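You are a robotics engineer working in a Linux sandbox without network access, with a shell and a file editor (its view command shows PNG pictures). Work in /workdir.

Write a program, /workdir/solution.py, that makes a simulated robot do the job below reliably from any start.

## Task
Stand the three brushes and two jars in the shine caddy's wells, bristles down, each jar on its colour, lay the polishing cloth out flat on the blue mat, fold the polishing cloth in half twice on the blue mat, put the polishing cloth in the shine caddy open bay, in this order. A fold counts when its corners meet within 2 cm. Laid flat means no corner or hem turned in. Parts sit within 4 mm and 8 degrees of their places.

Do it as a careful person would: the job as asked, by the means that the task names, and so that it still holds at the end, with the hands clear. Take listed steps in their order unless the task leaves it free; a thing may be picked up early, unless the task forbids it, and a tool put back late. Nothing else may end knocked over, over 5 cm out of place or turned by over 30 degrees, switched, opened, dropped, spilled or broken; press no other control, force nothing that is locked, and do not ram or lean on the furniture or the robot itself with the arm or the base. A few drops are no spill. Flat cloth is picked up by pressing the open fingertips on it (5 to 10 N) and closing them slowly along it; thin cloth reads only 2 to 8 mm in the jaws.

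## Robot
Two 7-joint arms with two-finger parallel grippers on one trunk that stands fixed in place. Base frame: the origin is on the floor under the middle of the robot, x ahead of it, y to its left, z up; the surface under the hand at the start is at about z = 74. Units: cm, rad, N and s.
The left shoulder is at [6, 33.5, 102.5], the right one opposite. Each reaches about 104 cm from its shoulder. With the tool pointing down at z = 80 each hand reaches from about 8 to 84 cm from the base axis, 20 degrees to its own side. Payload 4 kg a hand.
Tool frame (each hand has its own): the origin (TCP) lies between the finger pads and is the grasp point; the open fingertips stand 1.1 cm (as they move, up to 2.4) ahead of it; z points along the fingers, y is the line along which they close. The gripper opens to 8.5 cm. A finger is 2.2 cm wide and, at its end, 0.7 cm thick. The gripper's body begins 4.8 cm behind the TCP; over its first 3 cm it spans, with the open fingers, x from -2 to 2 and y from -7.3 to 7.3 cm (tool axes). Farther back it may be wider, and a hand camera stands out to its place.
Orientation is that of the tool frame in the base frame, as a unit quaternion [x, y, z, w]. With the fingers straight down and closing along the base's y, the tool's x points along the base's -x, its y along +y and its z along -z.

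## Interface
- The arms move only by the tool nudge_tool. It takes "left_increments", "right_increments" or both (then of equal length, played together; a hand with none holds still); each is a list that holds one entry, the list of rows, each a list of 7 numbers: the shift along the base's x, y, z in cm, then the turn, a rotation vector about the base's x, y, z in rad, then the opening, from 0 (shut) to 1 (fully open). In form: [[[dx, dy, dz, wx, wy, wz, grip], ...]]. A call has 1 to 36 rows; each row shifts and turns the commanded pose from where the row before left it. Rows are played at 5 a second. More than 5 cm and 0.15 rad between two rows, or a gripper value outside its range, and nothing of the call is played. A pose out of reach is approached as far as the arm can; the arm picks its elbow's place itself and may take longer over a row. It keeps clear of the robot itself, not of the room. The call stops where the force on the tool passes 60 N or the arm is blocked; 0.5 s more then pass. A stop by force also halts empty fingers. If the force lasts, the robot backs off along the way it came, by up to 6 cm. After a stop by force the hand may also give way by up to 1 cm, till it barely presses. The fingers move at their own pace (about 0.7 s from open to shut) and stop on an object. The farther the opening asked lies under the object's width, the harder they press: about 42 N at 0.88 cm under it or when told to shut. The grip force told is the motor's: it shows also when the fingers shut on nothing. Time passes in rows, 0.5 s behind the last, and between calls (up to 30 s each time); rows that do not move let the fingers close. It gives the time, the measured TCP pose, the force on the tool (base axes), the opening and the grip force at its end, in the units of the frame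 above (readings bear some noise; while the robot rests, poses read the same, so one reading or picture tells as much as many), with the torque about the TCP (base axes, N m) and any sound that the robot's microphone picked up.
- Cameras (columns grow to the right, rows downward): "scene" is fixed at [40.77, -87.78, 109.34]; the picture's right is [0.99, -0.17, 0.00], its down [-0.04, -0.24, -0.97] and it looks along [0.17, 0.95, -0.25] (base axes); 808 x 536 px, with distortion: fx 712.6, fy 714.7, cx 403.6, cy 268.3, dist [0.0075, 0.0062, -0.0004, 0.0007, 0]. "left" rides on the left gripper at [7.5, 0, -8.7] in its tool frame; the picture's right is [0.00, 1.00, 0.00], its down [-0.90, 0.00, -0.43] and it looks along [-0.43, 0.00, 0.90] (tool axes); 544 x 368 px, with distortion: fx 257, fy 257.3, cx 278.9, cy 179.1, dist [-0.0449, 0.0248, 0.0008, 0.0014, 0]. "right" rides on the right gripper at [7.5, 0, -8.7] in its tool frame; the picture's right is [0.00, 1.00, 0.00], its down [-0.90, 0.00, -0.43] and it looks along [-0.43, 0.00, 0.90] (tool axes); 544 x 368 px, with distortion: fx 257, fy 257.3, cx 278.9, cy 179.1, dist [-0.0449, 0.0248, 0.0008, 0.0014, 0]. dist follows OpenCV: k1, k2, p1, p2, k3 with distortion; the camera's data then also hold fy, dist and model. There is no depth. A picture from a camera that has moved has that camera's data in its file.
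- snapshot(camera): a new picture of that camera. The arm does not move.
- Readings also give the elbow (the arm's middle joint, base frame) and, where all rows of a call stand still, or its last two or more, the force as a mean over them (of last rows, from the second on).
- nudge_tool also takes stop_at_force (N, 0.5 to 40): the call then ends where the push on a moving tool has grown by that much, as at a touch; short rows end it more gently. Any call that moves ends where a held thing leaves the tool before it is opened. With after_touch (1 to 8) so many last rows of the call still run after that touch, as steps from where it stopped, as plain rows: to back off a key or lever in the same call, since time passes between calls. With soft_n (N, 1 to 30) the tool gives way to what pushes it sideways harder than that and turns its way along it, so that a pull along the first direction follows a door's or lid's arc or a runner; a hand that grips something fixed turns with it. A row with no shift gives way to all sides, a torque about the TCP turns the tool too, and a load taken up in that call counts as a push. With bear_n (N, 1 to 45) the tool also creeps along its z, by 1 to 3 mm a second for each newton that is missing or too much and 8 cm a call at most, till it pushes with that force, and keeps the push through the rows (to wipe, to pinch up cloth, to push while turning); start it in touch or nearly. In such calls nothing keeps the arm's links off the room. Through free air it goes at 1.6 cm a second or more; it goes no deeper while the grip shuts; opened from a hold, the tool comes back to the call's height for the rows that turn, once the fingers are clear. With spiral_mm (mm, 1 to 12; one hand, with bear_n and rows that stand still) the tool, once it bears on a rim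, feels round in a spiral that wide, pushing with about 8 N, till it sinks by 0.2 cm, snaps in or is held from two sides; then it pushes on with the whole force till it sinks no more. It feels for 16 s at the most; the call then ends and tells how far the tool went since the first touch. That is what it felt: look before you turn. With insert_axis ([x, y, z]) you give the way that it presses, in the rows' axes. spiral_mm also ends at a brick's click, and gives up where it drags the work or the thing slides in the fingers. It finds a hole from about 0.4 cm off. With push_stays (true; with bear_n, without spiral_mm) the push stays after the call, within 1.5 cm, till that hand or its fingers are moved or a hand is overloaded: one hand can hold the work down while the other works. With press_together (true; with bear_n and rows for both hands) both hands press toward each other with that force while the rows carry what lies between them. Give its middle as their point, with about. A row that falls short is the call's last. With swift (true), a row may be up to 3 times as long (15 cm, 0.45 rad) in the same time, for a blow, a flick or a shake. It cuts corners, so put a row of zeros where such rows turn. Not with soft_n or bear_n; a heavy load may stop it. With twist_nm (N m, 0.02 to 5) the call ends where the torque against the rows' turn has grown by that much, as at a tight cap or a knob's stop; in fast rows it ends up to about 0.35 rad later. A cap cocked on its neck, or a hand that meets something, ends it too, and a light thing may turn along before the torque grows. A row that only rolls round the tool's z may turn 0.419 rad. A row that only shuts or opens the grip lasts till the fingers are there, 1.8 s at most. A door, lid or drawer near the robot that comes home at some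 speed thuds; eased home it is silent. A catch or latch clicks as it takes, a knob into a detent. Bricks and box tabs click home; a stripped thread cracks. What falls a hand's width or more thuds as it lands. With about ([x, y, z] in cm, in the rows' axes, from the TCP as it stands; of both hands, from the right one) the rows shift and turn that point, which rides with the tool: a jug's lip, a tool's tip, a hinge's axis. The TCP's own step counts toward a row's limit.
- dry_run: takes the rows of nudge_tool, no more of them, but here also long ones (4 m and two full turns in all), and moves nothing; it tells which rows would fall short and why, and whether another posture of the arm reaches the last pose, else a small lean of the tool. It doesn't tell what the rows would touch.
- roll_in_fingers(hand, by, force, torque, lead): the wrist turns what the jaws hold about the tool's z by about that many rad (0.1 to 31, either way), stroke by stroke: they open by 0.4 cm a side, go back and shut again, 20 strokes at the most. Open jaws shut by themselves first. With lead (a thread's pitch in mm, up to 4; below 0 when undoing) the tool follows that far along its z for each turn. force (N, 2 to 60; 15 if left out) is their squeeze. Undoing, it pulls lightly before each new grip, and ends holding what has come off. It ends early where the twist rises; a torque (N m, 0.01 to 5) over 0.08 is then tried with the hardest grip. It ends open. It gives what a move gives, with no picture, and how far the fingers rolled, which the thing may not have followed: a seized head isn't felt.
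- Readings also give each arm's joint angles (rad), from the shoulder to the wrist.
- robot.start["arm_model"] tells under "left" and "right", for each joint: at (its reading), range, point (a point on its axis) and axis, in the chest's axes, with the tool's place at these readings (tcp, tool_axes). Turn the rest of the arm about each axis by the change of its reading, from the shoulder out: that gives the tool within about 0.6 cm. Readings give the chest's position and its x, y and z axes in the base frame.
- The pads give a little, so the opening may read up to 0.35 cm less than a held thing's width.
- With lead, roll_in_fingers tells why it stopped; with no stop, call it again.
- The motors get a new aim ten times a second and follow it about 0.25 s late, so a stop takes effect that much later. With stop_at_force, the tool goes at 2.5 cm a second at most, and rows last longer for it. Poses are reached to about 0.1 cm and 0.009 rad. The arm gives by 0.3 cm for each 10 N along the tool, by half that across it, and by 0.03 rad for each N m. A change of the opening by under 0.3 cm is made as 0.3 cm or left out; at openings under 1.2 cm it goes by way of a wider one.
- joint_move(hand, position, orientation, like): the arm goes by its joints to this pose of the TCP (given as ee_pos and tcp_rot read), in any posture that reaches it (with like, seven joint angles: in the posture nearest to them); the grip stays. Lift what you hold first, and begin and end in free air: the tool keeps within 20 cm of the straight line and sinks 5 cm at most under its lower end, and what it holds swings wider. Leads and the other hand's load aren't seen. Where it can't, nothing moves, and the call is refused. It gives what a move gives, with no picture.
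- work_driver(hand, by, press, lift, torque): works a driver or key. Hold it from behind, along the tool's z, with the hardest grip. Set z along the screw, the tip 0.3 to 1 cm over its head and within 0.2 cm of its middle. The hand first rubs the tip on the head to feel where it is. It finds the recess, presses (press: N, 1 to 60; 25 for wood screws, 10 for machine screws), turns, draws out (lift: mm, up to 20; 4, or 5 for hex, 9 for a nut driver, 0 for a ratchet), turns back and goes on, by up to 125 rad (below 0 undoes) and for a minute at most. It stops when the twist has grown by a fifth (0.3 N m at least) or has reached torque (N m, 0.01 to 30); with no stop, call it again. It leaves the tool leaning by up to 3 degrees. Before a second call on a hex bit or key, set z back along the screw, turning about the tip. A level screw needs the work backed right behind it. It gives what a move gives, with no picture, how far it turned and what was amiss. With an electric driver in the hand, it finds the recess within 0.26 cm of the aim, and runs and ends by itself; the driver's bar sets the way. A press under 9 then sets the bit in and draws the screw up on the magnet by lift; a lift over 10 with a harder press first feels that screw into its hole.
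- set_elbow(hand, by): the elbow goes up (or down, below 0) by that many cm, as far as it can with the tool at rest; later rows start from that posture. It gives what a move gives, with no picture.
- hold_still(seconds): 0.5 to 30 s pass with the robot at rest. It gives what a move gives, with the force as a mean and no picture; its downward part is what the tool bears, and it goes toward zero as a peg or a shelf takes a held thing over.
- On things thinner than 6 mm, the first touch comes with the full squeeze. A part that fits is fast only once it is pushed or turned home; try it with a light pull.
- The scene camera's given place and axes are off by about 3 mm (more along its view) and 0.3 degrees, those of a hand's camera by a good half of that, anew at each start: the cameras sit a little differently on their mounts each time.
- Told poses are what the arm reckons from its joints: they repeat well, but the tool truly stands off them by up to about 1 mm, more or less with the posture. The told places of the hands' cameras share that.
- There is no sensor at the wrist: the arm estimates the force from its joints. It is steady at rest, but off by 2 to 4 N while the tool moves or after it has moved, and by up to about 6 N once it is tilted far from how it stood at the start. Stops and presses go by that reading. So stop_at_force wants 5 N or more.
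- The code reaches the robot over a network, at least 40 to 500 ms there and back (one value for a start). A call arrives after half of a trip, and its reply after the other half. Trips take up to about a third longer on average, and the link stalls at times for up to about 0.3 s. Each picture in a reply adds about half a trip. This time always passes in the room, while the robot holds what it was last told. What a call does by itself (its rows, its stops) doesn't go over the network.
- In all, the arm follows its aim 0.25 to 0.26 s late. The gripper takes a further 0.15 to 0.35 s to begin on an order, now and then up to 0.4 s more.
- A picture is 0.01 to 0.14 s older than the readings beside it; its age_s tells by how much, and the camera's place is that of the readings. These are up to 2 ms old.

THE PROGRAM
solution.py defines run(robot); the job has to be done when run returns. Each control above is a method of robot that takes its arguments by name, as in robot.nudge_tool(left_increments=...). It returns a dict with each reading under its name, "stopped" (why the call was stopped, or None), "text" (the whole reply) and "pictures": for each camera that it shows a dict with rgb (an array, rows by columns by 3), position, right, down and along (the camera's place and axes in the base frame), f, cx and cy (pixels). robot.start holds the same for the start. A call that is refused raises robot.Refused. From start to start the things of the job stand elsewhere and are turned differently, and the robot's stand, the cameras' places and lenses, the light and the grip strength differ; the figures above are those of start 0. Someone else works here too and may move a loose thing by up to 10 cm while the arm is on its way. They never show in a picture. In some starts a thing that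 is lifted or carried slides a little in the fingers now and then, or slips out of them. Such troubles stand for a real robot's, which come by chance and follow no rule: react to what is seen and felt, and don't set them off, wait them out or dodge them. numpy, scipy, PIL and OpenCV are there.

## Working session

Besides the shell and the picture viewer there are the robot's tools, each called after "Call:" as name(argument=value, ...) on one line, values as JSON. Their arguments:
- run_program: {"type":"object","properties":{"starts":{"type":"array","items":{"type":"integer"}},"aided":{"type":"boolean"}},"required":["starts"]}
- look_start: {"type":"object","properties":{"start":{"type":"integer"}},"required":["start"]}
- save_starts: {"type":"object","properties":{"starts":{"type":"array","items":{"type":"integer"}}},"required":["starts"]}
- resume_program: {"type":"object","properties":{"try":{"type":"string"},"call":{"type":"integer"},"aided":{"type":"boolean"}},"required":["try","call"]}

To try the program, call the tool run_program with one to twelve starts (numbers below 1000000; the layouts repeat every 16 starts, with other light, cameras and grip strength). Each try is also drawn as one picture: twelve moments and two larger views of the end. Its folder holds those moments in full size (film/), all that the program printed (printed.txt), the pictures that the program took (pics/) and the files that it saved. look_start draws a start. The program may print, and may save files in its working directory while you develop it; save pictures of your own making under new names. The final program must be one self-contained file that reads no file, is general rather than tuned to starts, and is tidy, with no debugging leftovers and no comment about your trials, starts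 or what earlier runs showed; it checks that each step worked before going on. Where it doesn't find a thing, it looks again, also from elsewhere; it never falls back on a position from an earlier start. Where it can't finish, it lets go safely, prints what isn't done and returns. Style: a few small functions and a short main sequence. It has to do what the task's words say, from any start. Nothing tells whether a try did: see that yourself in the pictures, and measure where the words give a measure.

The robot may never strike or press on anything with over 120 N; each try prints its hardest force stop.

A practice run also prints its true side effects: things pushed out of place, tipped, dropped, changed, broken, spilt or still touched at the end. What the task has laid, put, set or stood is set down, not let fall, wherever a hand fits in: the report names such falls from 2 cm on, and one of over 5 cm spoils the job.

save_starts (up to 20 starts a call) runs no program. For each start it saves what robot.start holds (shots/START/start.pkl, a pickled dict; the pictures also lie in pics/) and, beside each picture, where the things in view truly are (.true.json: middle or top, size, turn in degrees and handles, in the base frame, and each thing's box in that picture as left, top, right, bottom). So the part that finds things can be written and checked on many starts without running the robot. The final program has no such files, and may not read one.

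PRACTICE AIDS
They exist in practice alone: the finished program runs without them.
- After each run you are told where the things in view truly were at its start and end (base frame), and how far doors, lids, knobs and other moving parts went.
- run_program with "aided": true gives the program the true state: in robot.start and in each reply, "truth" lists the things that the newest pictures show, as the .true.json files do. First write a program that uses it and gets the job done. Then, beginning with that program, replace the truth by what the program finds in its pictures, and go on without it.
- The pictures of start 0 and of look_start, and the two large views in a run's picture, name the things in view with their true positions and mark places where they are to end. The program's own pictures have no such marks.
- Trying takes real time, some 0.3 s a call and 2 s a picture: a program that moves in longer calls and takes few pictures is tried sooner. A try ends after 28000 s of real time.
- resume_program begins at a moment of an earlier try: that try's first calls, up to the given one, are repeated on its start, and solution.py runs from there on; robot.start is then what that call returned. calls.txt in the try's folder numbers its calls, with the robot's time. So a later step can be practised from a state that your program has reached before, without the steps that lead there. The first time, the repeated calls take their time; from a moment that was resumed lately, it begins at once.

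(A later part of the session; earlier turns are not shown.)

Call:
run_program(starts=[18,19,20,21,22,23,24,26,27,28,29,30], aided=true)

```text
start 18: the program ran to its end; ended at 597 s after 330 calls; force stops 0; side effects: none; picture: runs/066_start18/film.png
truly, at the start (base frame, cm): black cream jar middle [65.2, -23.6, 76.9], turned 0.0 degrees; brown cream jar middle [57.4, -23.6, 76.9], turned 0.0 degrees; dauber brush middle [71.8, -23.3, 78.7], turned -90.0 degrees; dauber brush middle [71.8, -31.3, 78.7], turned -90.0 degrees; shine brush middle [61.2, -31.3, 76.8], turned 0.0 degrees; polishing cloth middle [73.6, -4.6, 76.1], its own corners [[69.5, 3.0, 74.6], [65.0, -3.8, 74.2], [78.8, -6.6, 74.2], [82.2, 3.2, 74.3]], 26% lying open; blue mat top [70.8, 3.0, 74.1], turned -90.0 degrees; shine caddy open bay top [64.3, -27.3, 74.8], turned 0.0 degrees; thumb nut middle [55.8, -41.2, 74.7], turned -90.0 degrees; spacer middle [55.8, -46.8, 75.7], turned -90.0 degrees; thumb nut middle [62.0, -41.2, 74.7], turned -90.0 degrees; spacer middle [62.0, -46.8, 75.7], turned -90.0 degrees; navy cream jar middle [57.3, 26.3, 76.1], turned -90.0 degrees; sole brush middle [56.3, -56.5, 76.0], turned -88.0 degrees; thumb nut middle [68.2, -41.2, 74.7], turned -90.0 degrees; spacer middle [68.2, -46.8, 75.7], turned -90.0 degrees
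truly, at the end (base frame, cm): black cream jar middle [65.2, -23.6, 76.9], turned 0.0 degrees; brown cream jar middle [57.4, -23.6, 76.9], turned 0.0 degrees; dauber brush middle [71.8, -23.3, 78.7], turned -90.0 degrees; dauber brush middle [71.8, -31.3, 78.7], turned -90.0 degrees; shine brush middle [61.2, -31.3, 76.8], turned 0.0 degrees; polishing cloth middle [73.9, 3.7, 74.8], its own corners [[54.8, -2.5, 74.9], [86.1, -7.6, 74.2], [85.6, 14.7, 74.2], [64.6, 1.8, 74.3]], 60% lying open; blue mat top [70.8, 3.0, 74.1], turned -90.0 degrees; shine caddy open bay top [64.3, -27.3, 74.8], turned 0.0 degrees; thumb nut middle [55.8, -41.2, 74.7], turned -90.0 degrees; thumb nut middle [62.0, -41.2, 74.7], turned -90.0 degrees; spacer middle [55.8, -46.8, 75.7], turned -90.0 degrees; spacer middle [62.0, -46.8, 75.7], turned -90.0 degrees; thumb nut middle [68.2, -41.2, 74.7], turned -90.0 degrees; shine caddy middle [71.0, -27.3, 75.4], turned 0.0 degrees; spacer middle [68.2, -46.8, 75.7], turned -90.0 degrees; navy cream jar middle [57.3, 26.3, 76.1], turned -90.0 degrees
truly, parts that move: brown carton right bottom flap turns from 90 (shut) to 0 (open) degrees: -0 at the start, -0 to -0 on the way, -0 at the end; brown carton right wall turns from 90 (shut) to 0 (open) degrees: 2 at the start, 2 to 2 on the way, 2 at the end; brown carton back bottom flap turns from 90 (shut) to 0 (open) degrees: 0 at the start, 0 to 0 on the way, 0 at the end; brown carton back wall turns from 90 (shut) to 0 (open) degrees: 178 at the start, 178 to 178 on the way, 178 at the end; brown carton right top flap turns from 90 (shut) to 0 (open) degrees: -0 at the start, -0 to -0 on the way, -0 at the end; brown carton back top flap turns from 90 (shut) to 0 (open) degrees: 0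 at the start, 0 to 0 on the way, 0 at the end; brown carton front bottom flap turns from 90 (shut) to 0 (open) degrees: 0 at the start, 0 to 0 on the way, 0 at the end; brown carton left bottom flap turns from 90 (shut) to 0 (open) degrees: 0 at the start, 0 to 0 on the way, 0 at the end

start 19: the program ran to its end; ended at 608 s after 282 calls; force stops 0; side effects: none; picture: runs/066_start19/film.png
truly, at the start (base frame, cm): black cream jar middle [65.2, -13.6, 76.9], turned 0.0 degrees; brown cream jar middle [57.4, -13.6, 76.9], turned 0.0 degrees; dauber brush middle [71.8, -13.3, 78.7], turned -90.0 degrees; dauber brush middle [71.8, -21.3, 78.7], turned -90.0 degrees; shine brush middle [61.2, -21.3, 76.8], turned 0.0 degrees; polishing cloth middle [71.5, 10.3, 76.3], its own corners [[63.7, 17.2, 74.2], [62.8, 7.3, 74.3], [78.8, 11.3, 74.2], [73.8, 19.6, 74.5]], 27% lying open; blue mat top [70.8, 13.0, 74.1], turned -90.0 degrees; shine caddy open bay top [64.3, -17.3, 74.8], turned 0.0 degrees; navy cream jar middle [57.3, 36.3, 76.1], turned -90.0 degrees; suede brush middle [68.3, 36.3, 76.0], turned -2.0 degrees; thumb nut middle [55.8, -31.2, 74.7], turned -90.0 degrees; spacer middle [55.8, -36.8, 75.7], turned -90.0 degrees; thumb nut middle [62.0, -31.2, 74.7], turned -90.0 degrees; spacer middle [62.0, -36.8, 75.7], turned -90.0 degrees; shiny stud middle [95.4, 14.8, 90.8], turned -90.0 degrees; lace box middle [81.0, 36.3, 75.3], turned 2.0 degrees
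truly, at the end (base frame, cm): black cream jar middle [65.2, -13.6, 76.9], turned 0.0 degrees; brown cream jar middle [57.4, -13.6, 76.9], turned 0.0 degrees; dauber brush middle [71.8, -13.3, 78.7], turned -90.0 degrees; dauber brush middle [71.8, -21.3, 78.7], turned -90.0 degrees; shine brush middle [61.2, -21.3, 76.8], turned 0.0 degrees; polishing cloth middle [63.8, 11.1, 74.9], its own corners [[71.2, 18.8, 75.8], [69.6, 18.7, 74.2], [70.8, 8.5, 74.2], [71.8, 8.4, 74.2]], 29% lying open; blue mat top [70.8, 13.0, 74.1], turned -90.0 degrees; shine caddy open bay top [64.3, -17.3, 74.8], turned 0.0 degrees; suede brush middle [68.3, 36.3, 76.0], turned -2.0 degrees; navy cream jar middle [57.3, 36.3, 76.1], turned -90.0 degrees; lace box middle [81.0, 36.3, 75.3], turned 2.0 degrees; shiny stud middle [95.4, 14.8, 90.8], turned -90.0 degrees; football boot middle [98.3, 16.0, 82.0], turned -90.0 degrees; brown carton right wall middle [67.3, 50.5, 74.5], turned to 2.0 degrees (shut 90.0, open 0.0); thumb nut middle [55.8, -31.2, 74.7], turned -90.0 degrees; brown carton right bottom flap middle [58.3, 50.5, 74.5], turned to -0.0 degrees (shut 90.0, open 0.0)
truly, parts that move: brown carton right bottom flap turns from 90 (shut) to 0 (open) degrees: -0 at the start, -0 to -0 on the way, -0 at the end; brown carton right wall turns from 90 (shut) to 0 (open) degrees: 2 at the start, 2 to 2 on the way, 2 at the end; brown carton back bottom flap turns from 90 (shut) to 0 (open) degrees: 0 at the start, 0 to 0 on the way, 0 at the end; brown carton back wall turns from 90 (shut) to 0 (open) degrees: 178 at the start, 178 to 178 on the way, 178 at the end; brown carton right top flap turns from 90 (shut) to 0 (open) degrees: -0 at the start, -0 to -0 on the way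, -0 at the end; brown carton back top flap turns from 90 (shut) to 0 (open) degrees: 0 at the start, 0 to 0 on the way, 0 at the end

start 20: the program ran to its end; ended at 634 s after 295 calls; force stops 0; side effects: none; picture: runs/066_start20/film.png
truly, at the start (base frame, cm): black cream jar middle [65.2, -13.6, 76.9], turned 0.0 degrees; brown cream jar middle [57.4, -13.6, 76.9], turned 0.0 degrees; dauber brush middle [71.8, -13.3, 78.7], turned -90.0 degrees; dauber brush middle [71.8, -21.3, 78.7], turned -90.0 degrees; shine brush middle [61.2, -21.3, 76.8], turned 0.0 degrees; polishing cloth middle [77.2, 4.6, 76.1], its own corners [[70.2, 12.6, 77.3], [68.8, 5.5, 74.2], [83.0, 1.4, 74.2], [86.7, 10.8, 76.1]], 25% lying open; blue mat top [70.8, 13.0, 74.1], turned -90.0 degrees; shine caddy open bay top [64.3, -17.3, 74.8], turned 0.0 degrees; thumb nut middle [55.8, -31.2, 74.7], turned -90.0 degrees; spacer middle [55.8, -36.8, 75.7], turned -90.0 degrees; thumb nut middle [62.0, -31.2, 74.7], turned -90.0 degrees; spacer middle [62.0, -36.8, 75.7], turned -90.0 degrees; thumb nut middle [68.2, -31.2, 74.7], turned -90.0 degrees; spacer middle [68.2, -36.8, 75.7], turned -90.0 degrees; sole brush middle [56.3, -46.5, 76.0], turned -88.0 degrees; navy cream jar middle [57.3, 36.3, 76.1], turned -90.0 degrees
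truly, at the end (base frame, cm): black cream jar middle [65.2, -13.6, 76.9], turned 0.0 degrees; brown cream jar middle [57.4, -13.6, 76.9], turned 0.0 degrees; dauber brush middle [71.8, -13.3, 78.7], turned -90.0 degrees; dauber brush middle [71.8, -21.3, 78.7], turned -90.0 degrees; shine brush middle [61.2, -21.3, 76.8], turned 0.0 degrees; polishing cloth middle [70.3, 13.6, 74.5], its own corners [[54.5, 2.4, 74.6], [84.9, 1.7, 75.3], [85.7, 24.0, 76.0], [54.9, 27.1, 74.2]], 91% lying open; blue mat top [70.8, 13.0, 74.1], turned -90.0 degrees; shine caddy open bay top [64.3, -17.3, 74.8], turned 0.0 degrees; thumb nut middle [55.8, -31.2, 74.7], turned -90.0 degrees; thumb nut middle [62.0, -31.2, 74.7], turned -90.0 degrees; spacer middle [55.8, -36.8, 75.7], turned -90.0 degrees; spacer middle [62.0, -36.8, 75.7], turned -90.0 degrees; thumb nut middle [68.2, -31.2, 74.7], turned -90.0 degrees; shine caddy middle [71.0, -17.3, 75.4], turned 0.0 degrees; spacer middle [68.2, -36.8, 75.7], turned -90.0 degrees; thumb nut middle [74.4, -31.2, 74.7], turned -90.0 degrees
truly, parts that move: brown carton right bottom flap turns from 90 (shut) to 0 (open) degrees: -0 at the start, -0 to -0 on the way, -0 at the end; brown carton right wall turns from 90 (shut) to 0 (open) degrees: 2 at the start, 2 to 2 on the way, 2 at the end; brown carton back bottom flap turns from 90 (shut) to 0 (open) degrees: 0 at the start, 0 to 0 on the way, 0 at the end; brown carton back wall turns from 90 (shut) to 0 (open) degrees: 178 at the start, 178 to 178 on the way, 178 at the end; brown carton right top flap turns from 90 (shut) to 0 (open) degrees: -0 at the start, -0 to -0 on the way, -0 at the end; brown carton back top flap turns from 90 (shut) to 0 (open) degrees: 0 at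 the start, 0 to 0 on the way, 0 at the end

start 21: the program ran to its end; ended at 571 s after 276 calls; force stops 0; side effects: none; picture: runs/066_start21/film.png
truly, at the start (base frame, cm): black cream jar middle [65.2, -23.6, 76.9], turned 0.0 degrees; brown cream jar middle [57.4, -23.6, 76.9], turned 0.0 degrees; dauber brush middle [71.8, -23.3, 78.7], turned -90.0 degrees; dauber brush middle [71.8, -31.3, 78.7], turned -90.0 degrees; shine brush middle [61.2, -31.3, 76.8], turned 0.0 degrees; polishing cloth middle [78.4, 0.7, 76.0], its own corners [[69.9, 6.0, 74.2], [72.1, -4.3, 74.2], [86.4, 5.7, 74.2], [83.3, 9.1, 75.0]], 27% lying open; blue mat top [70.8, 3.0, 74.1], turned -90.0 degrees; shine caddy open bay top [64.3, -27.3, 74.8], turned 0.0 degrees; thumb nut middle [55.8, -41.2, 74.7], turned -90.0 degrees; spacer middle [55.8, -46.8, 75.7], turned -90.0 degrees; thumb nut middle [62.0, -41.2, 74.7], turned -90.0 degrees; spacer middle [62.0, -46.8, 75.7], turned -90.0 degrees; thumb nut middle [68.2, -41.2, 74.7], turned -90.0 degrees; spacer middle [68.2, -46.8, 75.7], turned -90.0 degrees; sole brush middle [56.3, -56.5, 76.0], turned -88.0 degrees; sole brush middle [62.5, -56.5, 76.0], turned -91.0 degrees
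truly, at the end (base frame, cm): black cream jar middle [65.2, -23.6, 76.9], turned 0.0 degrees; brown cream jar middle [57.4, -23.6, 76.9], turned 0.0 degrees; dauber brush middle [71.8, -23.3, 78.7], turned -90.0 degrees; dauber brush middle [71.8, -31.3, 78.7], turned -90.0 degrees; shine brush middle [61.2, -31.3, 76.8], turned 0.0 degrees; polishing cloth middle [67.9, 7.8, 75.7], its own corners [[67.2, 2.1, 74.2], [56.4, 13.3, 75.3], [59.3, 0.9, 75.5], [77.8, 1.8, 74.4]], 29% lying open; blue mat top [70.8, 3.0, 74.1], turned -90.0 degrees; shine caddy open bay top [64.3, -27.3, 74.8], turned 0.0 degrees; thumb nut middle [55.8, -41.2, 74.7], turned -90.0 degrees; thumb nut middle [62.0, -41.2, 74.7], turned -90.0 degrees; spacer middle [55.8, -46.8, 75.7], turned -90.0 degrees; spacer middle [62.0, -46.8, 75.7], turned -90.0 degrees; thumb nut middle [68.2, -41.2, 74.7], turned -90.0 degrees; shine caddy middle [71.0, -27.3, 75.4], turned 0.0 degrees; spacer middle [68.2, -46.8, 75.7], turned -90.0 degrees; navy cream jar middle [57.3, 26.3, 76.1], turned -90.0 degrees
truly, parts that move: brown carton right bottom flap turns from 90 (shut) to 0 (open) degrees: -0 at the start, -0 to -0 on the way, -0 at the end; brown carton right wall turns from 90 (shut) to 0 (open) degrees: 2 at the start, 2 to 2 on the way, 2 at the end; brown carton back bottom flap turns from 90 (shut) to 0 (open) degrees: 0 at the start, 0 to 0 on the way, 0 at the end; brown carton back wall turns from 90 (shut) to 0 (open) degrees: 178 at the start, 178 to 178 on the way, 178 at the end; brown carton right top flap turns from 90 (shut) to 0 (open) degrees: -0 at the start, -0 to -0 on the way, -0 at the end; brown carton back top flap turns from 90 (shut) to 0 (open) degrees: 0 at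 the start, 0 to 0 on the way, 0 at the end

start 22: the program ran to its end; ended at 774 s after 400 calls; force stops 0; side effects: none; picture: runs/066_start22/film.png
truly, at the start (base frame, cm): black cream jar middle [65.2, -23.6, 76.9], turned 0.0 degrees; brown cream jar middle [57.4, -23.6, 76.9], turned 0.0 degrees; dauber brush middle [71.8, -23.3, 78.7], turned -90.0 degrees; dauber brush middle [71.8, -31.3, 78.7], turned -90.0 degrees; shine brush middle [61.2, -31.3, 76.8], turned 0.0 degrees; polishing cloth middle [78.0, -0.5, 76.1], its own corners [[69.5, 4.4, 75.7], [70.6, -4.5, 74.2], [84.8, 0.8, 74.2], [81.8, 10.3, 74.4]], 26% lying open; blue mat top [70.8, 3.0, 74.1], turned -90.0 degrees; shine caddy open bay top [64.3, -27.3, 74.8], turned 0.0 degrees; thumb nut middle [55.8, -41.2, 74.7], turned -90.0 degrees; spacer middle [55.8, -46.8, 75.7], turned -90.0 degrees; navy cream jar middle [57.3, 26.3, 76.1], turned -90.0 degrees; thumb nut middle [62.0, -41.2, 74.7], turned -90.0 degrees; spacer middle [62.0, -46.8, 75.7], turned -90.0 degrees; thumb nut middle [68.2, -41.2, 74.7], turned -90.0 degrees; spacer middle [68.2, -46.8, 75.7], turned -90.0 degrees; shine caddy middle [71.0, -27.3, 75.4], turned 0.0 degrees
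truly, at the end (base frame, cm): black cream jar middle [65.2, -23.6, 76.9], turned 0.0 degrees; brown cream jar middle [57.4, -23.6, 76.9], turned 0.0 degrees; dauber brush middle [71.8, -23.3, 78.7], turned -90.0 degrees; dauber brush middle [71.8, -31.3, 78.7], turned -90.0 degrees; shine brush middle [61.2, -31.3, 76.8], turned 0.0 degrees; polishing cloth middle [63.7, 2.3, 74.6], its own corners [[71.4, 8.5, 74.6], [69.1, 6.3, 78.4], [72.1, 6.9, 75.8], [71.8, 8.2, 74.6]], 27% lying open; blue mat top [70.8, 3.0, 74.1], turned -90.0 degrees; shine caddy open bay top [64.3, -27.3, 74.8], turned 0.0 degrees; suede brush middle [68.3, 26.3, 76.0], turned -2.0 degrees; navy cream jar middle [57.3, 26.3, 76.1], turned -90.0 degrees; lace box middle [81.0, 26.3, 75.3], turned 2.0 degrees; shiny stud middle [95.4, 4.8, 90.8], turned -90.0 degrees; football boot middle [98.3, 6.0, 82.0], turned -90.0 degrees; thumb nut middle [55.8, -41.2, 74.7], turned -90.0 degrees; brown carton right wall middle [67.3, 40.5, 74.5], turned to 2.0 degrees (shut 90.0, open 0.0); thumb nut middle [62.0, -41.2, 74.7], turned -90.0 degrees
truly, parts that move: brown carton right bottom flap turns from 90 (shut) to 0 (open) degrees: -0 at the start, -0 to -0 on the way, -0 at the end; brown carton right wall turns from 90 (shut) to 0 (open) degrees: 2 at the start, 2 to 2 on the way, 2 at the end; brown carton back bottom flap turns from 90 (shut) to 0 (open) degrees: 0 at the start, 0 to 0 on the way, 0 at the end; brown carton back wall turns from 90 (shut) to 0 (open) degrees: 178 at the start, 178 to 178 on the way, 178 at the end; brown carton right top flap turns from 90 (shut) to 0 (open) degrees: -0 at the start, -0 to -0 on the way, -0 at the end; brown carton back top flap turns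 from 90 (shut) to 0 (open) degrees: 0 at the start, 0 to 0 on the way, 0 at the end

start 23: the program ran to its end; ended at 562 s after 262 calls; force stops 0; side effects: none; picture: runs/066_start23/film.png
truly, at the start (base frame, cm): black cream jar middle [65.2, -23.6, 76.9], turned 0.0 degrees; brown cream jar middle [57.4, -23.6, 76.9], turned 0.0 degrees; dauber brush middle [71.8, -23.3, 78.7], turned -90.0 degrees; dauber brush middle [71.8, -31.3, 78.7], turned -90.0 degrees; shine brush middle [61.2, -31.3, 76.8], turned 0.0 degrees; polishing cloth middle [77.8, -0.6, 76.2], its own corners [[69.3, 5.1, 74.2], [70.1, -4.4, 74.2], [84.0, 1.8, 74.2], [78.9, 10.3, 74.6]], 27% lying open; blue mat top [70.8, 3.0, 74.1], turned -90.0 degrees; shine caddy open bay top [64.3, -27.3, 74.8], turned 0.0 degrees; thumb nut middle [55.8, -41.2, 74.7], turned -90.0 degrees; spacer middle [55.8, -46.8, 75.7], turned -90.0 degrees; navy cream jar middle [57.3, 26.3, 76.1], turned -90.0 degrees; thumb nut middle [62.0, -41.2, 74.7], turned -90.0 degrees; spacer middle [62.0, -46.8, 75.7], turned -90.0 degrees; sole brush middle [56.3, -56.5, 76.0], turned -88.0 degrees; suede brush middle [68.3, 26.3, 76.0], turned -2.0 degrees; thumb nut middle [68.2, -41.2, 74.7], turned -90.0 degrees
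truly, at the end (base frame, cm): black cream jar middle [65.2, -23.6, 76.9], turned 0.0 degrees; brown cream jar middle [57.4, -23.6, 76.9], turned 0.0 degrees; dauber brush middle [71.8, -23.3, 78.7], turned -90.0 degrees; dauber brush middle [71.8, -31.3, 78.7], turned -90.0 degrees; shine brush middle [61.2, -31.3, 76.8], turned 0.0 degrees; polishing cloth middle [66.1, 7.5, 75.3], its own corners [[63.1, 6.7, 74.2], [70.1, -2.0, 74.8], [80.8, -0.7, 74.2], [63.2, 4.1, 75.2]], 33% lying open; blue mat top [70.8, 3.0, 74.1], turned -90.0 degrees; shine caddy open bay top [64.3, -27.3, 74.8], turned 0.0 degrees; thumb nut middle [55.8, -41.2, 74.7], turned -90.0 degrees; thumb nut middle [62.0, -41.2, 74.7], turned -90.0 degrees; spacer middle [55.8, -46.8, 75.7], turned -90.0 degrees; spacer middle [62.0, -46.8, 75.7], turned -90.0 degrees; thumb nut middle [68.2, -41.2, 74.7], turned -90.0 degrees; shine caddy middle [71.0, -27.3, 75.4], turned 0.0 degrees; spacer middle [68.2, -46.8, 75.7], turned -90.0 degrees; navy cream jar middle [57.3, 26.3, 76.1], turned -90.0 degrees
truly, parts that move: brown carton right wall turns from 90 (shut) to 0 (open) degrees: 2 at the start, 2 to 2 on the way, 2 at the end; brown carton back bottom flap turns from 90 (shut) to 0 (open) degrees: 0 at the start, 0 to 0 on the way, 0 at the end; brown carton back wall turns from 90 (shut) to 0 (open) degrees: 178 at the start, 178 to 178 on the way, 178 at the end; brown carton right top flap turns from 90 (shut) to 0 (open) degrees: -0 at the start, -0 to -0 on the way, -0 at the end; brown carton right bottom flap turns from 90 (shut) to 0 (open) degrees: -0 at the start, -0 to -0 on the way, -0 at the end; brown carton back top flap turns from 90 (shut) to 0 (open) degrees: 0 at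 the start, 0 to 0 on the way, 0 at the end; brown carton front bottom flap turns from 90 (shut) to 0 (open) degrees: 0 at the start, 0 to 0 on the way, 0 at the end

start 24: the program ran to its end; ended at 797 s after 435 calls; force stops 0; side effects: none; picture: runs/066_start24/film.png
truly, at the start (base frame, cm): black cream jar middle [65.2, -23.6, 76.9], turned 0.0 degrees; brown cream jar middle [57.4, -23.6, 76.9], turned 0.0 degrees; dauber brush middle [71.8, -23.3, 78.7], turned -90.0 degrees; dauber brush middle [71.8, -31.3, 78.7], turned -90.0 degrees; shine brush middle [61.2, -31.3, 76.8], turned 0.0 degrees; polishing cloth middle [79.1, 1.2, 75.9], its own corners [[70.7, 7.0, 74.2], [70.1, -1.2, 74.4], [86.1, 0.7, 74.2], [85.0, 12.5, 74.4]], 33% lying open; blue mat top [70.8, 3.0, 74.1], turned -90.0 degrees; shine caddy open bay top [64.3, -27.3, 74.8], turned 0.0 degrees; thumb nut middle [55.8, -41.2, 74.7], turned -90.0 degrees; spacer middle [55.8, -46.8, 75.7], turned -90.0 degrees; thumb nut middle [62.0, -41.2, 74.7], turned -90.0 degrees; spacer middle [62.0, -46.8, 75.7], turned -90.0 degrees; thumb nut middle [68.2, -41.2, 74.7], turned -90.0 degrees; spacer middle [68.2, -46.8, 75.7], turned -90.0 degrees; shine caddy middle [71.0, -27.3, 75.4], turned 0.0 degrees; sole brush middle [56.3, -56.5, 76.0], turned -88.0 degrees
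truly, at the end (base frame, cm): black cream jar middle [65.2, -23.6, 76.9], turned 0.0 degrees; brown cream jar middle [57.4, -23.6, 76.9], turned 0.0 degrees; dauber brush middle [71.8, -23.3, 78.7], turned -90.0 degrees; dauber brush middle [71.8, -31.3, 78.7], turned -90.0 degrees; shine brush middle [61.2, -31.3, 76.8], turned 0.0 degrees; polishing cloth middle [64.2, 0.7, 75.1], its own corners [[70.7, 7.7, 74.3], [70.8, 8.2, 74.2], [72.3, 0.6, 75.9], [73.1, -0.8, 74.8]], 28% lying open; blue mat top [70.8, 3.0, 74.1], turned -90.0 degrees; shine caddy open bay top [64.3, -27.3, 74.8], turned 0.0 degrees; suede brush middle [68.3, 26.3, 76.0], turned -2.0 degrees; navy cream jar middle [57.3, 26.3, 76.1], turned -90.0 degrees; lace box middle [81.0, 26.3, 75.3], turned 2.0 degrees; shiny stud middle [95.4, 4.8, 90.8], turned -90.0 degrees; thumb nut middle [55.8, -41.2, 74.7], turned -90.0 degrees; football boot middle [98.3, 6.0, 82.0], turned -90.0 degrees; thumb nut middle [62.0, -41.2, 74.7], turned -90.0 degrees; spacer middle [55.8, -46.8, 75.7], turned -90.0 degrees
truly, parts that move: brown carton right wall turns from 90 (shut) to 0 (open) degrees: 2 at the start, 2 to 2 on the way, 2 at the end; brown carton back bottom flap turns from 90 (shut) to 0 (open) degrees: 0 at the start, 0 to 0 on the way, 0 at the end; brown carton back wall turns from 90 (shut) to 0 (open) degrees: 178 at the start, 178 to 178 on the way, 178 at the end; brown carton right top flap turns from 90 (shut) to 0 (open) degrees: -0 at the start, -0 to -0 on the way, -0 at the end; brown carton right bottom flap turns from 90 (shut) to 0 (open) degrees: -0 at the start, -0 to -0 on the way, -0 at the end; brown carton back top flap turns from 90 (shut) to 0 (open) degrees: 0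 at the start, 0 to 0 on the way, 0 at the end

start 26: the program ran to its end; ended at 537 s after 306 calls; force stops 0; side effects: none; picture: runs/066_start26/film.png
truly, at the start (base frame, cm): black cream jar middle [65.2, -23.6, 76.9], turned 0.0 degrees; brown cream jar middle [57.4, -23.6, 76.9], turned 0.0 degrees; dauber brush middle [71.8, -23.3, 78.7], turned -90.0 degrees; dauber brush middle [71.8, -31.3, 78.7], turned -90.0 degrees; shine brush middle [61.2, -31.3, 76.8], turned 0.0 degrees; polishing cloth middle [73.0, -5.8, 76.2], its own corners [[64.5, -0.6, 74.4], [64.6, -7.0, 74.2], [78.0, -5.3, 74.2], [79.8, 2.5, 74.8]], 25% lying open; blue mat top [70.8, 3.0, 74.1], turned -90.0 degrees; shine caddy open bay top [64.3, -27.3, 74.8], turned 0.0 degrees; thumb nut middle [55.8, -41.2, 74.7], turned -90.0 degrees; spacer middle [55.8, -46.8, 75.7], turned -90.0 degrees; navy cream jar middle [57.3, 26.3, 76.1], turned -90.0 degrees; thumb nut middle [62.0, -41.2, 74.7], turned -90.0 degrees; spacer middle [62.0, -46.8, 75.7], turned -90.0 degrees; sole brush middle [56.3, -56.5, 76.0], turned -88.0 degrees; thumb nut middle [68.2, -41.2, 74.7], turned -90.0 degrees; spacer middle [68.2, -46.8, 75.7], turned -90.0 degrees
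truly, at the end (base frame, cm): black cream jar middle [65.2, -23.6, 76.9], turned 0.0 degrees; brown cream jar middle [57.4, -23.6, 76.9], turned 0.0 degrees; dauber brush middle [71.8, -23.3, 78.7], turned -90.0 degrees; dauber brush middle [71.8, -31.3, 78.7], turned -90.0 degrees; shine brush middle [61.2, -31.3, 76.8], turned 0.0 degrees; polishing cloth middle [69.7, 3.7, 74.4], its own corners [[53.5, 15.6, 74.3], [86.0, 15.3, 74.6], [85.4, -3.7, 74.7], [53.8, -4.4, 74.6]], 83% lying open; blue mat top [70.8, 3.0, 74.1], turned -90.0 degrees; shine caddy open bay top [64.3, -27.3, 74.8], turned 0.0 degrees; thumb nut middle [55.8, -41.2, 74.7], turned -90.0 degrees; thumb nut middle [62.0, -41.2, 74.7], turned -90.0 degrees; spacer middle [55.8, -46.8, 75.7], turned -90.0 degrees; spacer middle [62.0, -46.8, 75.7], turned -90.0 degrees; thumb nut middle [68.2, -41.2, 74.7], turned -90.0 degrees; shine caddy middle [71.0, -27.3, 75.4], turned 0.0 degrees; spacer middle [68.2, -46.8, 75.7], turned -90.0 degrees; navy cream jar middle [57.3, 26.3, 76.1], turned -90.0 degrees
truly, parts that move: brown carton right bottom flap turns from 90 (shut) to 0 (open) degrees: -0 at the start, -0 to -0 on the way, -0 at the end; brown carton right wall turns from 90 (shut) to 0 (open) degrees: 2 at the start, 2 to 2 on the way, 2 at the end; brown carton back bottom flap turns from 90 (shut) to 0 (open) degrees: 0 at the start, 0 to 0 on the way, 0 at the end; brown carton back wall turns from 90 (shut) to 0 (open) degrees: 178 at the start, 178 to 178 on the way, 178 at the end; brown carton right top flap turns from 90 (shut) to 0 (open) degrees: -0 at the start, -0 to -0 on the way, -0 at the end; brown carton back top flap turns from 90 (shut) to 0 (open) degrees: 0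 at the start, 0 to 0 on the way, 0 at the end; brown carton front bottom flap turns from 90 (shut) to 0 (open) degrees: 0 at the start, 0 to 0 on the way, 0 at the end

start 27: the program ran to its end; ended at 574 s after 334 calls; force stops 0; side effects: none; picture: runs/066_start27/film.png
truly, at the start (base frame, cm): black cream jar middle [65.2, -23.6, 76.9], turned 0.0 degrees; brown cream jar middle [57.4, -23.6, 76.9], turned 0.0 degrees; dauber brush middle [71.8, -23.3, 78.7], turned -90.0 degrees; dauber brush middle [71.8, -31.3, 78.7], turned -90.0 degrees; shine brush middle [61.2, -31.3, 76.8], turned 0.0 degrees; polishing cloth middle [78.1, -6.7, 76.0], its own corners [[73.6, 1.3, 74.2], [69.3, -7.7, 74.5], [84.9, -9.8, 74.2], [84.1, 0.9, 74.3]], 24% lying open; blue mat top [70.8, 3.0, 74.1], turned -90.0 degrees; shine caddy open bay top [64.3, -27.3, 74.8], turned 0.0 degrees; spacer middle [55.8, -46.8, 75.7], turned -90.0 degrees; thumb nut middle [55.8, -41.2, 74.7], turned -90.0 degrees; spacer middle [62.0, -46.8, 75.7], turned -90.0 degrees; thumb nut middle [62.0, -41.2, 74.7], turned -90.0 degrees; sole brush middle [56.3, -56.5, 76.0], turned -88.0 degrees; spacer middle [68.2, -46.8, 75.7], turned -90.0 degrees; thumb nut middle [68.2, -41.2, 74.7], turned -90.0 degrees; sole brush middle [62.5, -56.5, 76.0], turned -91.0 degrees
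truly, at the end (base frame, cm): black cream jar middle [65.2, -23.6, 76.9], turned 0.0 degrees; brown cream jar middle [57.4, -23.6, 76.9], turned 0.0 degrees; dauber brush middle [71.8, -23.3, 78.7], turned -90.0 degrees; dauber brush middle [71.8, -31.3, 78.7], turned -90.0 degrees; shine brush middle [61.2, -31.3, 76.8], turned 0.0 degrees; polishing cloth middle [66.7, 4.0, 75.0], its own corners [[66.3, 0.8, 74.3], [71.4, -3.5, 74.5], [80.2, -0.9, 74.2], [56.0, -2.7, 74.2]], 38% lying open; blue mat top [70.8, 3.0, 74.1], turned -90.0 degrees; shine caddy open bay top [64.3, -27.3, 74.8], turned 0.0 degrees; thumb nut middle [55.8, -41.2, 74.7], turned -90.0 degrees; thumb nut middle [62.0, -41.2, 74.7], turned -90.0 degrees; spacer middle [55.8, -46.8, 75.7], turned -90.0 degrees; spacer middle [62.0, -46.8, 75.7], turned -90.0 degrees; thumb nut middle [68.2, -41.2, 74.7], turned -90.0 degrees; shine caddy middle [71.0, -27.3, 75.4], turned 0.0 degrees; spacer middle [68.2, -46.8, 75.7], turned -90.0 degrees; navy cream jar middle [57.3, 26.3, 76.1], turned -90.0 degrees
truly, parts that move: brown carton right wall turns from 90 (shut) to 0 (open) degrees: 2 at the start, 2 to 2 on the way, 2 at the end; brown carton back bottom flap turns from 90 (shut) to 0 (open) degrees: 0 at the start, 0 to 0 on the way, 0 at the end; brown carton back wall turns from 90 (shut) to 0 (open) degrees: 178 at the start, 178 to 178 on the way, 178 at the end; brown carton right top flap turns from 90 (shut) to 0 (open) degrees: -0 at the start, -0 to -0 on the way, -0 at the end; brown carton right bottom flap turns from 90 (shut) to 0 (open) degrees: -0 at the start, -0 to -0 on the way, -0 at the end; brown carton back top flap turns from 90 (shut) to 0 (open) degrees: 0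 at the start, 0 to 0 on the way, 0 at the end

start 28: the program ran to its end; ended at 544 s after 288 calls; force stops 0; side effects: none; picture: runs/066_start28/film.png
truly, at the start (base frame, cm): black cream jar middle [65.2, -18.6, 76.9], turned 0.0 degrees; brown cream jar middle [57.4, -18.6, 76.9], turned 0.0 degrees; dauber brush middle [71.8, -18.3, 78.7], turned -90.0 degrees; dauber brush middle [71.8, -26.3, 78.7], turned -90.0 degrees; shine brush middle [61.2, -26.3, 76.8], turned 0.0 degrees; polishing cloth middle [71.8, 0.0, 76.1], its own corners [[63.2, 4.9, 74.2], [62.9, -0.8, 74.2], [78.3, -0.5, 74.4], [77.1, 9.5, 74.7]], 27% lying open; blue mat top [70.8, 8.0, 74.1], turned -90.0 degrees; shine caddy open bay top [64.3, -22.3, 74.8], turned 0.0 degrees; spacer middle [55.8, -41.8, 75.7], turned -90.0 degrees; spacer middle [62.0, -41.8, 75.7], turned -90.0 degrees; thumb nut middle [55.8, -36.2, 74.7], turned -90.0 degrees; thumb nut middle [62.0, -36.2, 74.7], turned -90.0 degrees; sole brush middle [56.3, -51.5, 76.0], turned -88.0 degrees; spacer middle [68.2, -41.8, 75.7], turned -90.0 degrees; sole brush middle [62.5, -51.5, 76.0], turned -91.0 degrees; thumb nut middle [68.2, -36.2, 74.7], turned -90.0 degrees
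truly, at the end (base frame, cm): black cream jar middle [65.2, -18.6, 76.9], turned 0.0 degrees; brown cream jar middle [57.4, -18.6, 76.9], turned 0.0 degrees; dauber brush middle [71.8, -18.3, 78.7], turned -90.0 degrees; dauber brush middle [71.8, -26.3, 78.7], turned -90.0 degrees; shine brush middle [61.2, -26.3, 76.8], turned 0.0 degrees; polishing cloth middle [66.0, 12.4, 75.8], its own corners [[62.4, 0.3, 74.5], [70.4, 10.0, 75.1], [61.5, 2.8, 74.4], [63.6, 13.7, 74.0]], 28% lying open; blue mat top [70.8, 8.0, 74.1], turned -90.0 degrees; shine caddy open bay top [64.3, -22.3, 74.8], turned 0.0 degrees; thumb nut middle [55.8, -36.2, 74.7], turned -90.0 degrees; thumb nut middle [62.0, -36.2, 74.7], turned -90.0 degrees; spacer middle [55.8, -41.8, 75.7], turned -90.0 degrees; spacer middle [62.0, -41.8, 75.7], turned -90.0 degrees; thumb nut middle [68.2, -36.2, 74.7], turned -90.0 degrees; shine caddy middle [71.0, -22.3, 75.4], turned 0.0 degrees; spacer middle [68.2, -41.8, 75.7], turned -90.0 degrees; navy cream jar middle [57.3, 31.3, 76.1], turned -90.0 degrees
truly, parts that move: brown carton right bottom flap turns from 90 (shut) to 0 (open) degrees: -0 at the start, -0 to -0 on the way, -0 at the end; brown carton right wall turns from 90 (shut) to 0 (open) degrees: 2 at the start, 2 to 2 on the way, 2 at the end; brown carton back bottom flap turns from 90 (shut) to 0 (open) degrees: 0 at the start, 0 to 0 on the way, 0 at the end; brown carton back wall turns from 90 (shut) to 0 (open) degrees: 178 at the start, 178 to 178 on the way, 178 at the end; brown carton back top flap turns from 90 (shut) to 0 (open) degrees: 0 at the start, 0 to 0 on the way, 0 at the end; brown carton right top flap turns from 90 (shut) to 0 (open) degrees: -0 at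 the start, -0 to -0 on the way, -0 at the end; brown carton front bottom flap turns from 90 (shut) to 0 (open) degrees: 0 at the start, 0 to 0 on the way, 0 at the end; brown carton left bottom flap turns from 90 (shut) to 0 (open) degrees: 0 at the start, 0 to 0 on the way, 0 at the end

start 29: the program ran to its end; ended at 594 s after 324 calls; force stops 0; side effects: none; picture: runs/066_start29/film.png
truly, at the start (base frame, cm): black cream jar middle [65.2, -18.6, 76.9], turned 0.0 degrees; brown cream jar middle [57.4, -18.6, 76.9], turned 0.0 degrees; dauber brush middle [71.8, -18.3, 78.7], turned -90.0 degrees; dauber brush middle [71.8, -26.3, 78.7], turned -90.0 degrees; shine brush middle [61.2, -26.3, 76.8], turned 0.0 degrees; polishing cloth middle [80.2, -0.4, 76.3], its own corners [[72.9, 5.5, 74.2], [72.4, -3.8, 74.2], [89.0, -1.2, 74.4], [84.7, 10.0, 74.2]], 29% lying open; blue mat top [70.8, 8.0, 74.1], turned -90.0 degrees; shine caddy open bay top [64.3, -22.3, 74.8], turned 0.0 degrees; thumb nut middle [55.8, -36.2, 74.7], turned -90.0 degrees; spacer middle [55.8, -41.8, 75.7], turned -90.0 degrees; thumb nut middle [62.0, -36.2, 74.7], turned -90.0 degrees; spacer middle [62.0, -41.8, 75.7], turned -90.0 degrees; thumb nut middle [68.2, -36.2, 74.7], turned -90.0 degrees; navy cream jar middle [57.3, 31.3, 76.1], turned -90.0 degrees; shine caddy middle [71.0, -22.3, 75.4], turned 0.0 degrees; spacer middle [68.2, -41.8, 75.7], turned -90.0 degrees
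truly, at the end (base frame, cm): black cream jar middle [65.2, -18.6, 76.9], turned 0.0 degrees; brown cream jar middle [57.4, -18.6, 76.9], turned 0.0 degrees; dauber brush middle [71.8, -18.3, 78.7], turned -90.0 degrees; dauber brush middle [71.8, -26.3, 78.7], turned -90.0 degrees; shine brush middle [61.2, -26.3, 76.8], turned 0.0 degrees; polishing cloth middle [76.5, 5.3, 74.8], its own corners [[87.2, 18.8, 75.1], [57.6, 9.7, 74.2], [67.3, 0.7, 74.2], [88.7, -1.3, 74.3]], 61% lying open; blue mat top [70.8, 8.0, 74.1], turned -90.0 degrees; shine caddy open bay top [64.3, -22.3, 74.8], turned 0.0 degrees; thumb nut middle [55.8, -36.2, 74.7], turned -90.0 degrees; thumb nut middle [62.0, -36.2, 74.7], turned -90.0 degrees; spacer middle [55.8, -41.8, 75.7], turned -90.0 degrees; spacer middle [62.0, -41.8, 75.7], turned -90.0 degrees; thumb nut middle [68.2, -36.2, 74.7], turned -90.0 degrees; shine caddy middle [71.0, -22.3, 75.4], turned 0.0 degrees; spacer middle [68.2, -41.8, 75.7], turned -90.0 degrees; navy cream jar middle [57.3, 31.3, 76.1], turned -90.0 degrees
truly, parts that move: brown carton right bottom flap turns from 90 (shut) to 0 (open) degrees: -0 at the start, -0 to -0 on the way, -0 at the end; brown carton right wall turns from 90 (shut) to 0 (open) degrees: 2 at the start, 2 to 2 on the way, 2 at the end; brown carton back bottom flap turns from 90 (shut) to 0 (open) degrees: 0 at the start, 0 to 0 on the way, 0 at the end; brown carton back wall turns from 90 (shut) to 0 (open) degrees: 178 at the start, 178 to 178 on the way, 178 at the end; brown carton right top flap turns from 90 (shut) to 0 (open) degrees: -0 at the start, -0 to -0 on the way, -0 at the end; brown carton back top flap turns from 90 (shut) to 0 (open) degrees: 0 at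 the start, 0 to 0 on the way, 0 at the end

start 30: the program ran to its end; ended at 623 s after 302 calls; force stops 0; side effects: none; picture: runs/066_start30/film.png
truly, at the start (base frame, cm): black cream jar middle [65.2, -23.6, 76.9], turned 0.0 degrees; brown cream jar middle [57.4, -23.6, 76.9], turned 0.0 degrees; dauber brush middle [71.8, -23.3, 78.7], turned -90.0 degrees; dauber brush middle [71.8, -31.3, 78.7], turned -90.0 degrees; shine brush middle [61.2, -31.3, 76.8], turned 0.0 degrees; polishing cloth middle [82.4, -5.2, 76.0], its own corners [[74.1, 2.2, 74.2], [73.9, -7.5, 74.2], [92.7, -7.5, 74.2], [85.6, 5.3, 75.2]], 31% lying open; blue mat top [70.8, 3.0, 74.1], turned -90.0 degrees; shine caddy open bay top [64.3, -27.3, 74.8], turned 0.0 degrees; thumb nut middle [55.8, -41.2, 74.7], turned -90.0 degrees; spacer middle [55.8, -46.8, 75.7], turned -90.0 degrees; thumb nut middle [62.0, -41.2, 74.7], turned -90.0 degrees; navy cream jar middle [57.3, 26.3, 76.1], turned -90.0 degrees; spacer middle [62.0, -46.8, 75.7], turned -90.0 degrees; thumb nut middle [68.2, -41.2, 74.7], turned -90.0 degrees; spacer middle [68.2, -46.8, 75.7], turned -90.0 degrees; shine caddy middle [71.0, -27.3, 75.4], turned 0.0 degrees
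truly, at the end (base frame, cm): black cream jar middle [65.2, -23.6, 76.9], turned 0.0 degrees; brown cream jar middle [57.4, -23.6, 76.9], turned 0.0 degrees; dauber brush middle [71.8, -23.3, 78.7], turned -90.0 degrees; dauber brush middle [71.8, -31.3, 78.7], turned -90.0 degrees; shine brush middle [61.2, -31.3, 76.8], turned 0.0 degrees; polishing cloth middle [73.4, 1.6, 74.7], its own corners [[83.1, -7.2, 74.2], [60.7, -11.0, 75.2], [56.4, 12.9, 74.8], [86.8, 13.5, 75.6]], 82% lying open; blue mat top [70.8, 3.0, 74.1], turned -90.0 degrees; shine caddy open bay top [64.3, -27.3, 74.8], turned 0.0 degrees; thumb nut middle [55.8, -41.2, 74.7], turned -90.0 degrees; thumb nut middle [62.0, -41.2, 74.7], turned -90.0 degrees; spacer middle [55.8, -46.8, 75.7], turned -90.0 degrees; spacer middle [62.0, -46.8, 75.7], turned -90.0 degrees; thumb nut middle [68.2, -41.2, 74.7], turned -90.0 degrees; shine caddy middle [71.0, -27.3, 75.4], turned 0.0 degrees; spacer middle [68.2, -46.8, 75.7], turned -90.0 degrees; navy cream jar middle [57.3, 26.3, 76.1], turned -90.0 degrees
truly, parts that move: brown carton right wall turns from 90 (shut) to 0 (open) degrees: 2 at the start, 2 to 2 on the way, 2 at the end; brown carton back bottom flap turns from 90 (shut) to 0 (open) degrees: 0 at the start, 0 to 0 on the way, 0 at the end; brown carton back wall turns from 90 (shut) to 0 (open) degrees: 178 at the start, 178 to 178 on the way, 178 at the end; brown carton right top flap turns from 90 (shut) to 0 (open) degrees: -0 at the start, -0 to -0 on the way, -0 at the end; brown carton right bottom flap turns from 90 (shut) to 0 (open) degrees: -0 at the start, -0 to -0 on the way, -0 at the end; brown carton back top flap turns from 90 (shut) to 0 (open) degrees: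 0 at the start, 0 to 0 on the way, 0 at the end; brown carton front bottom flap turns from 90 (shut) to 0 (open) degrees: 0 at the start, 0 to 0 on the way, 0 at the end
```

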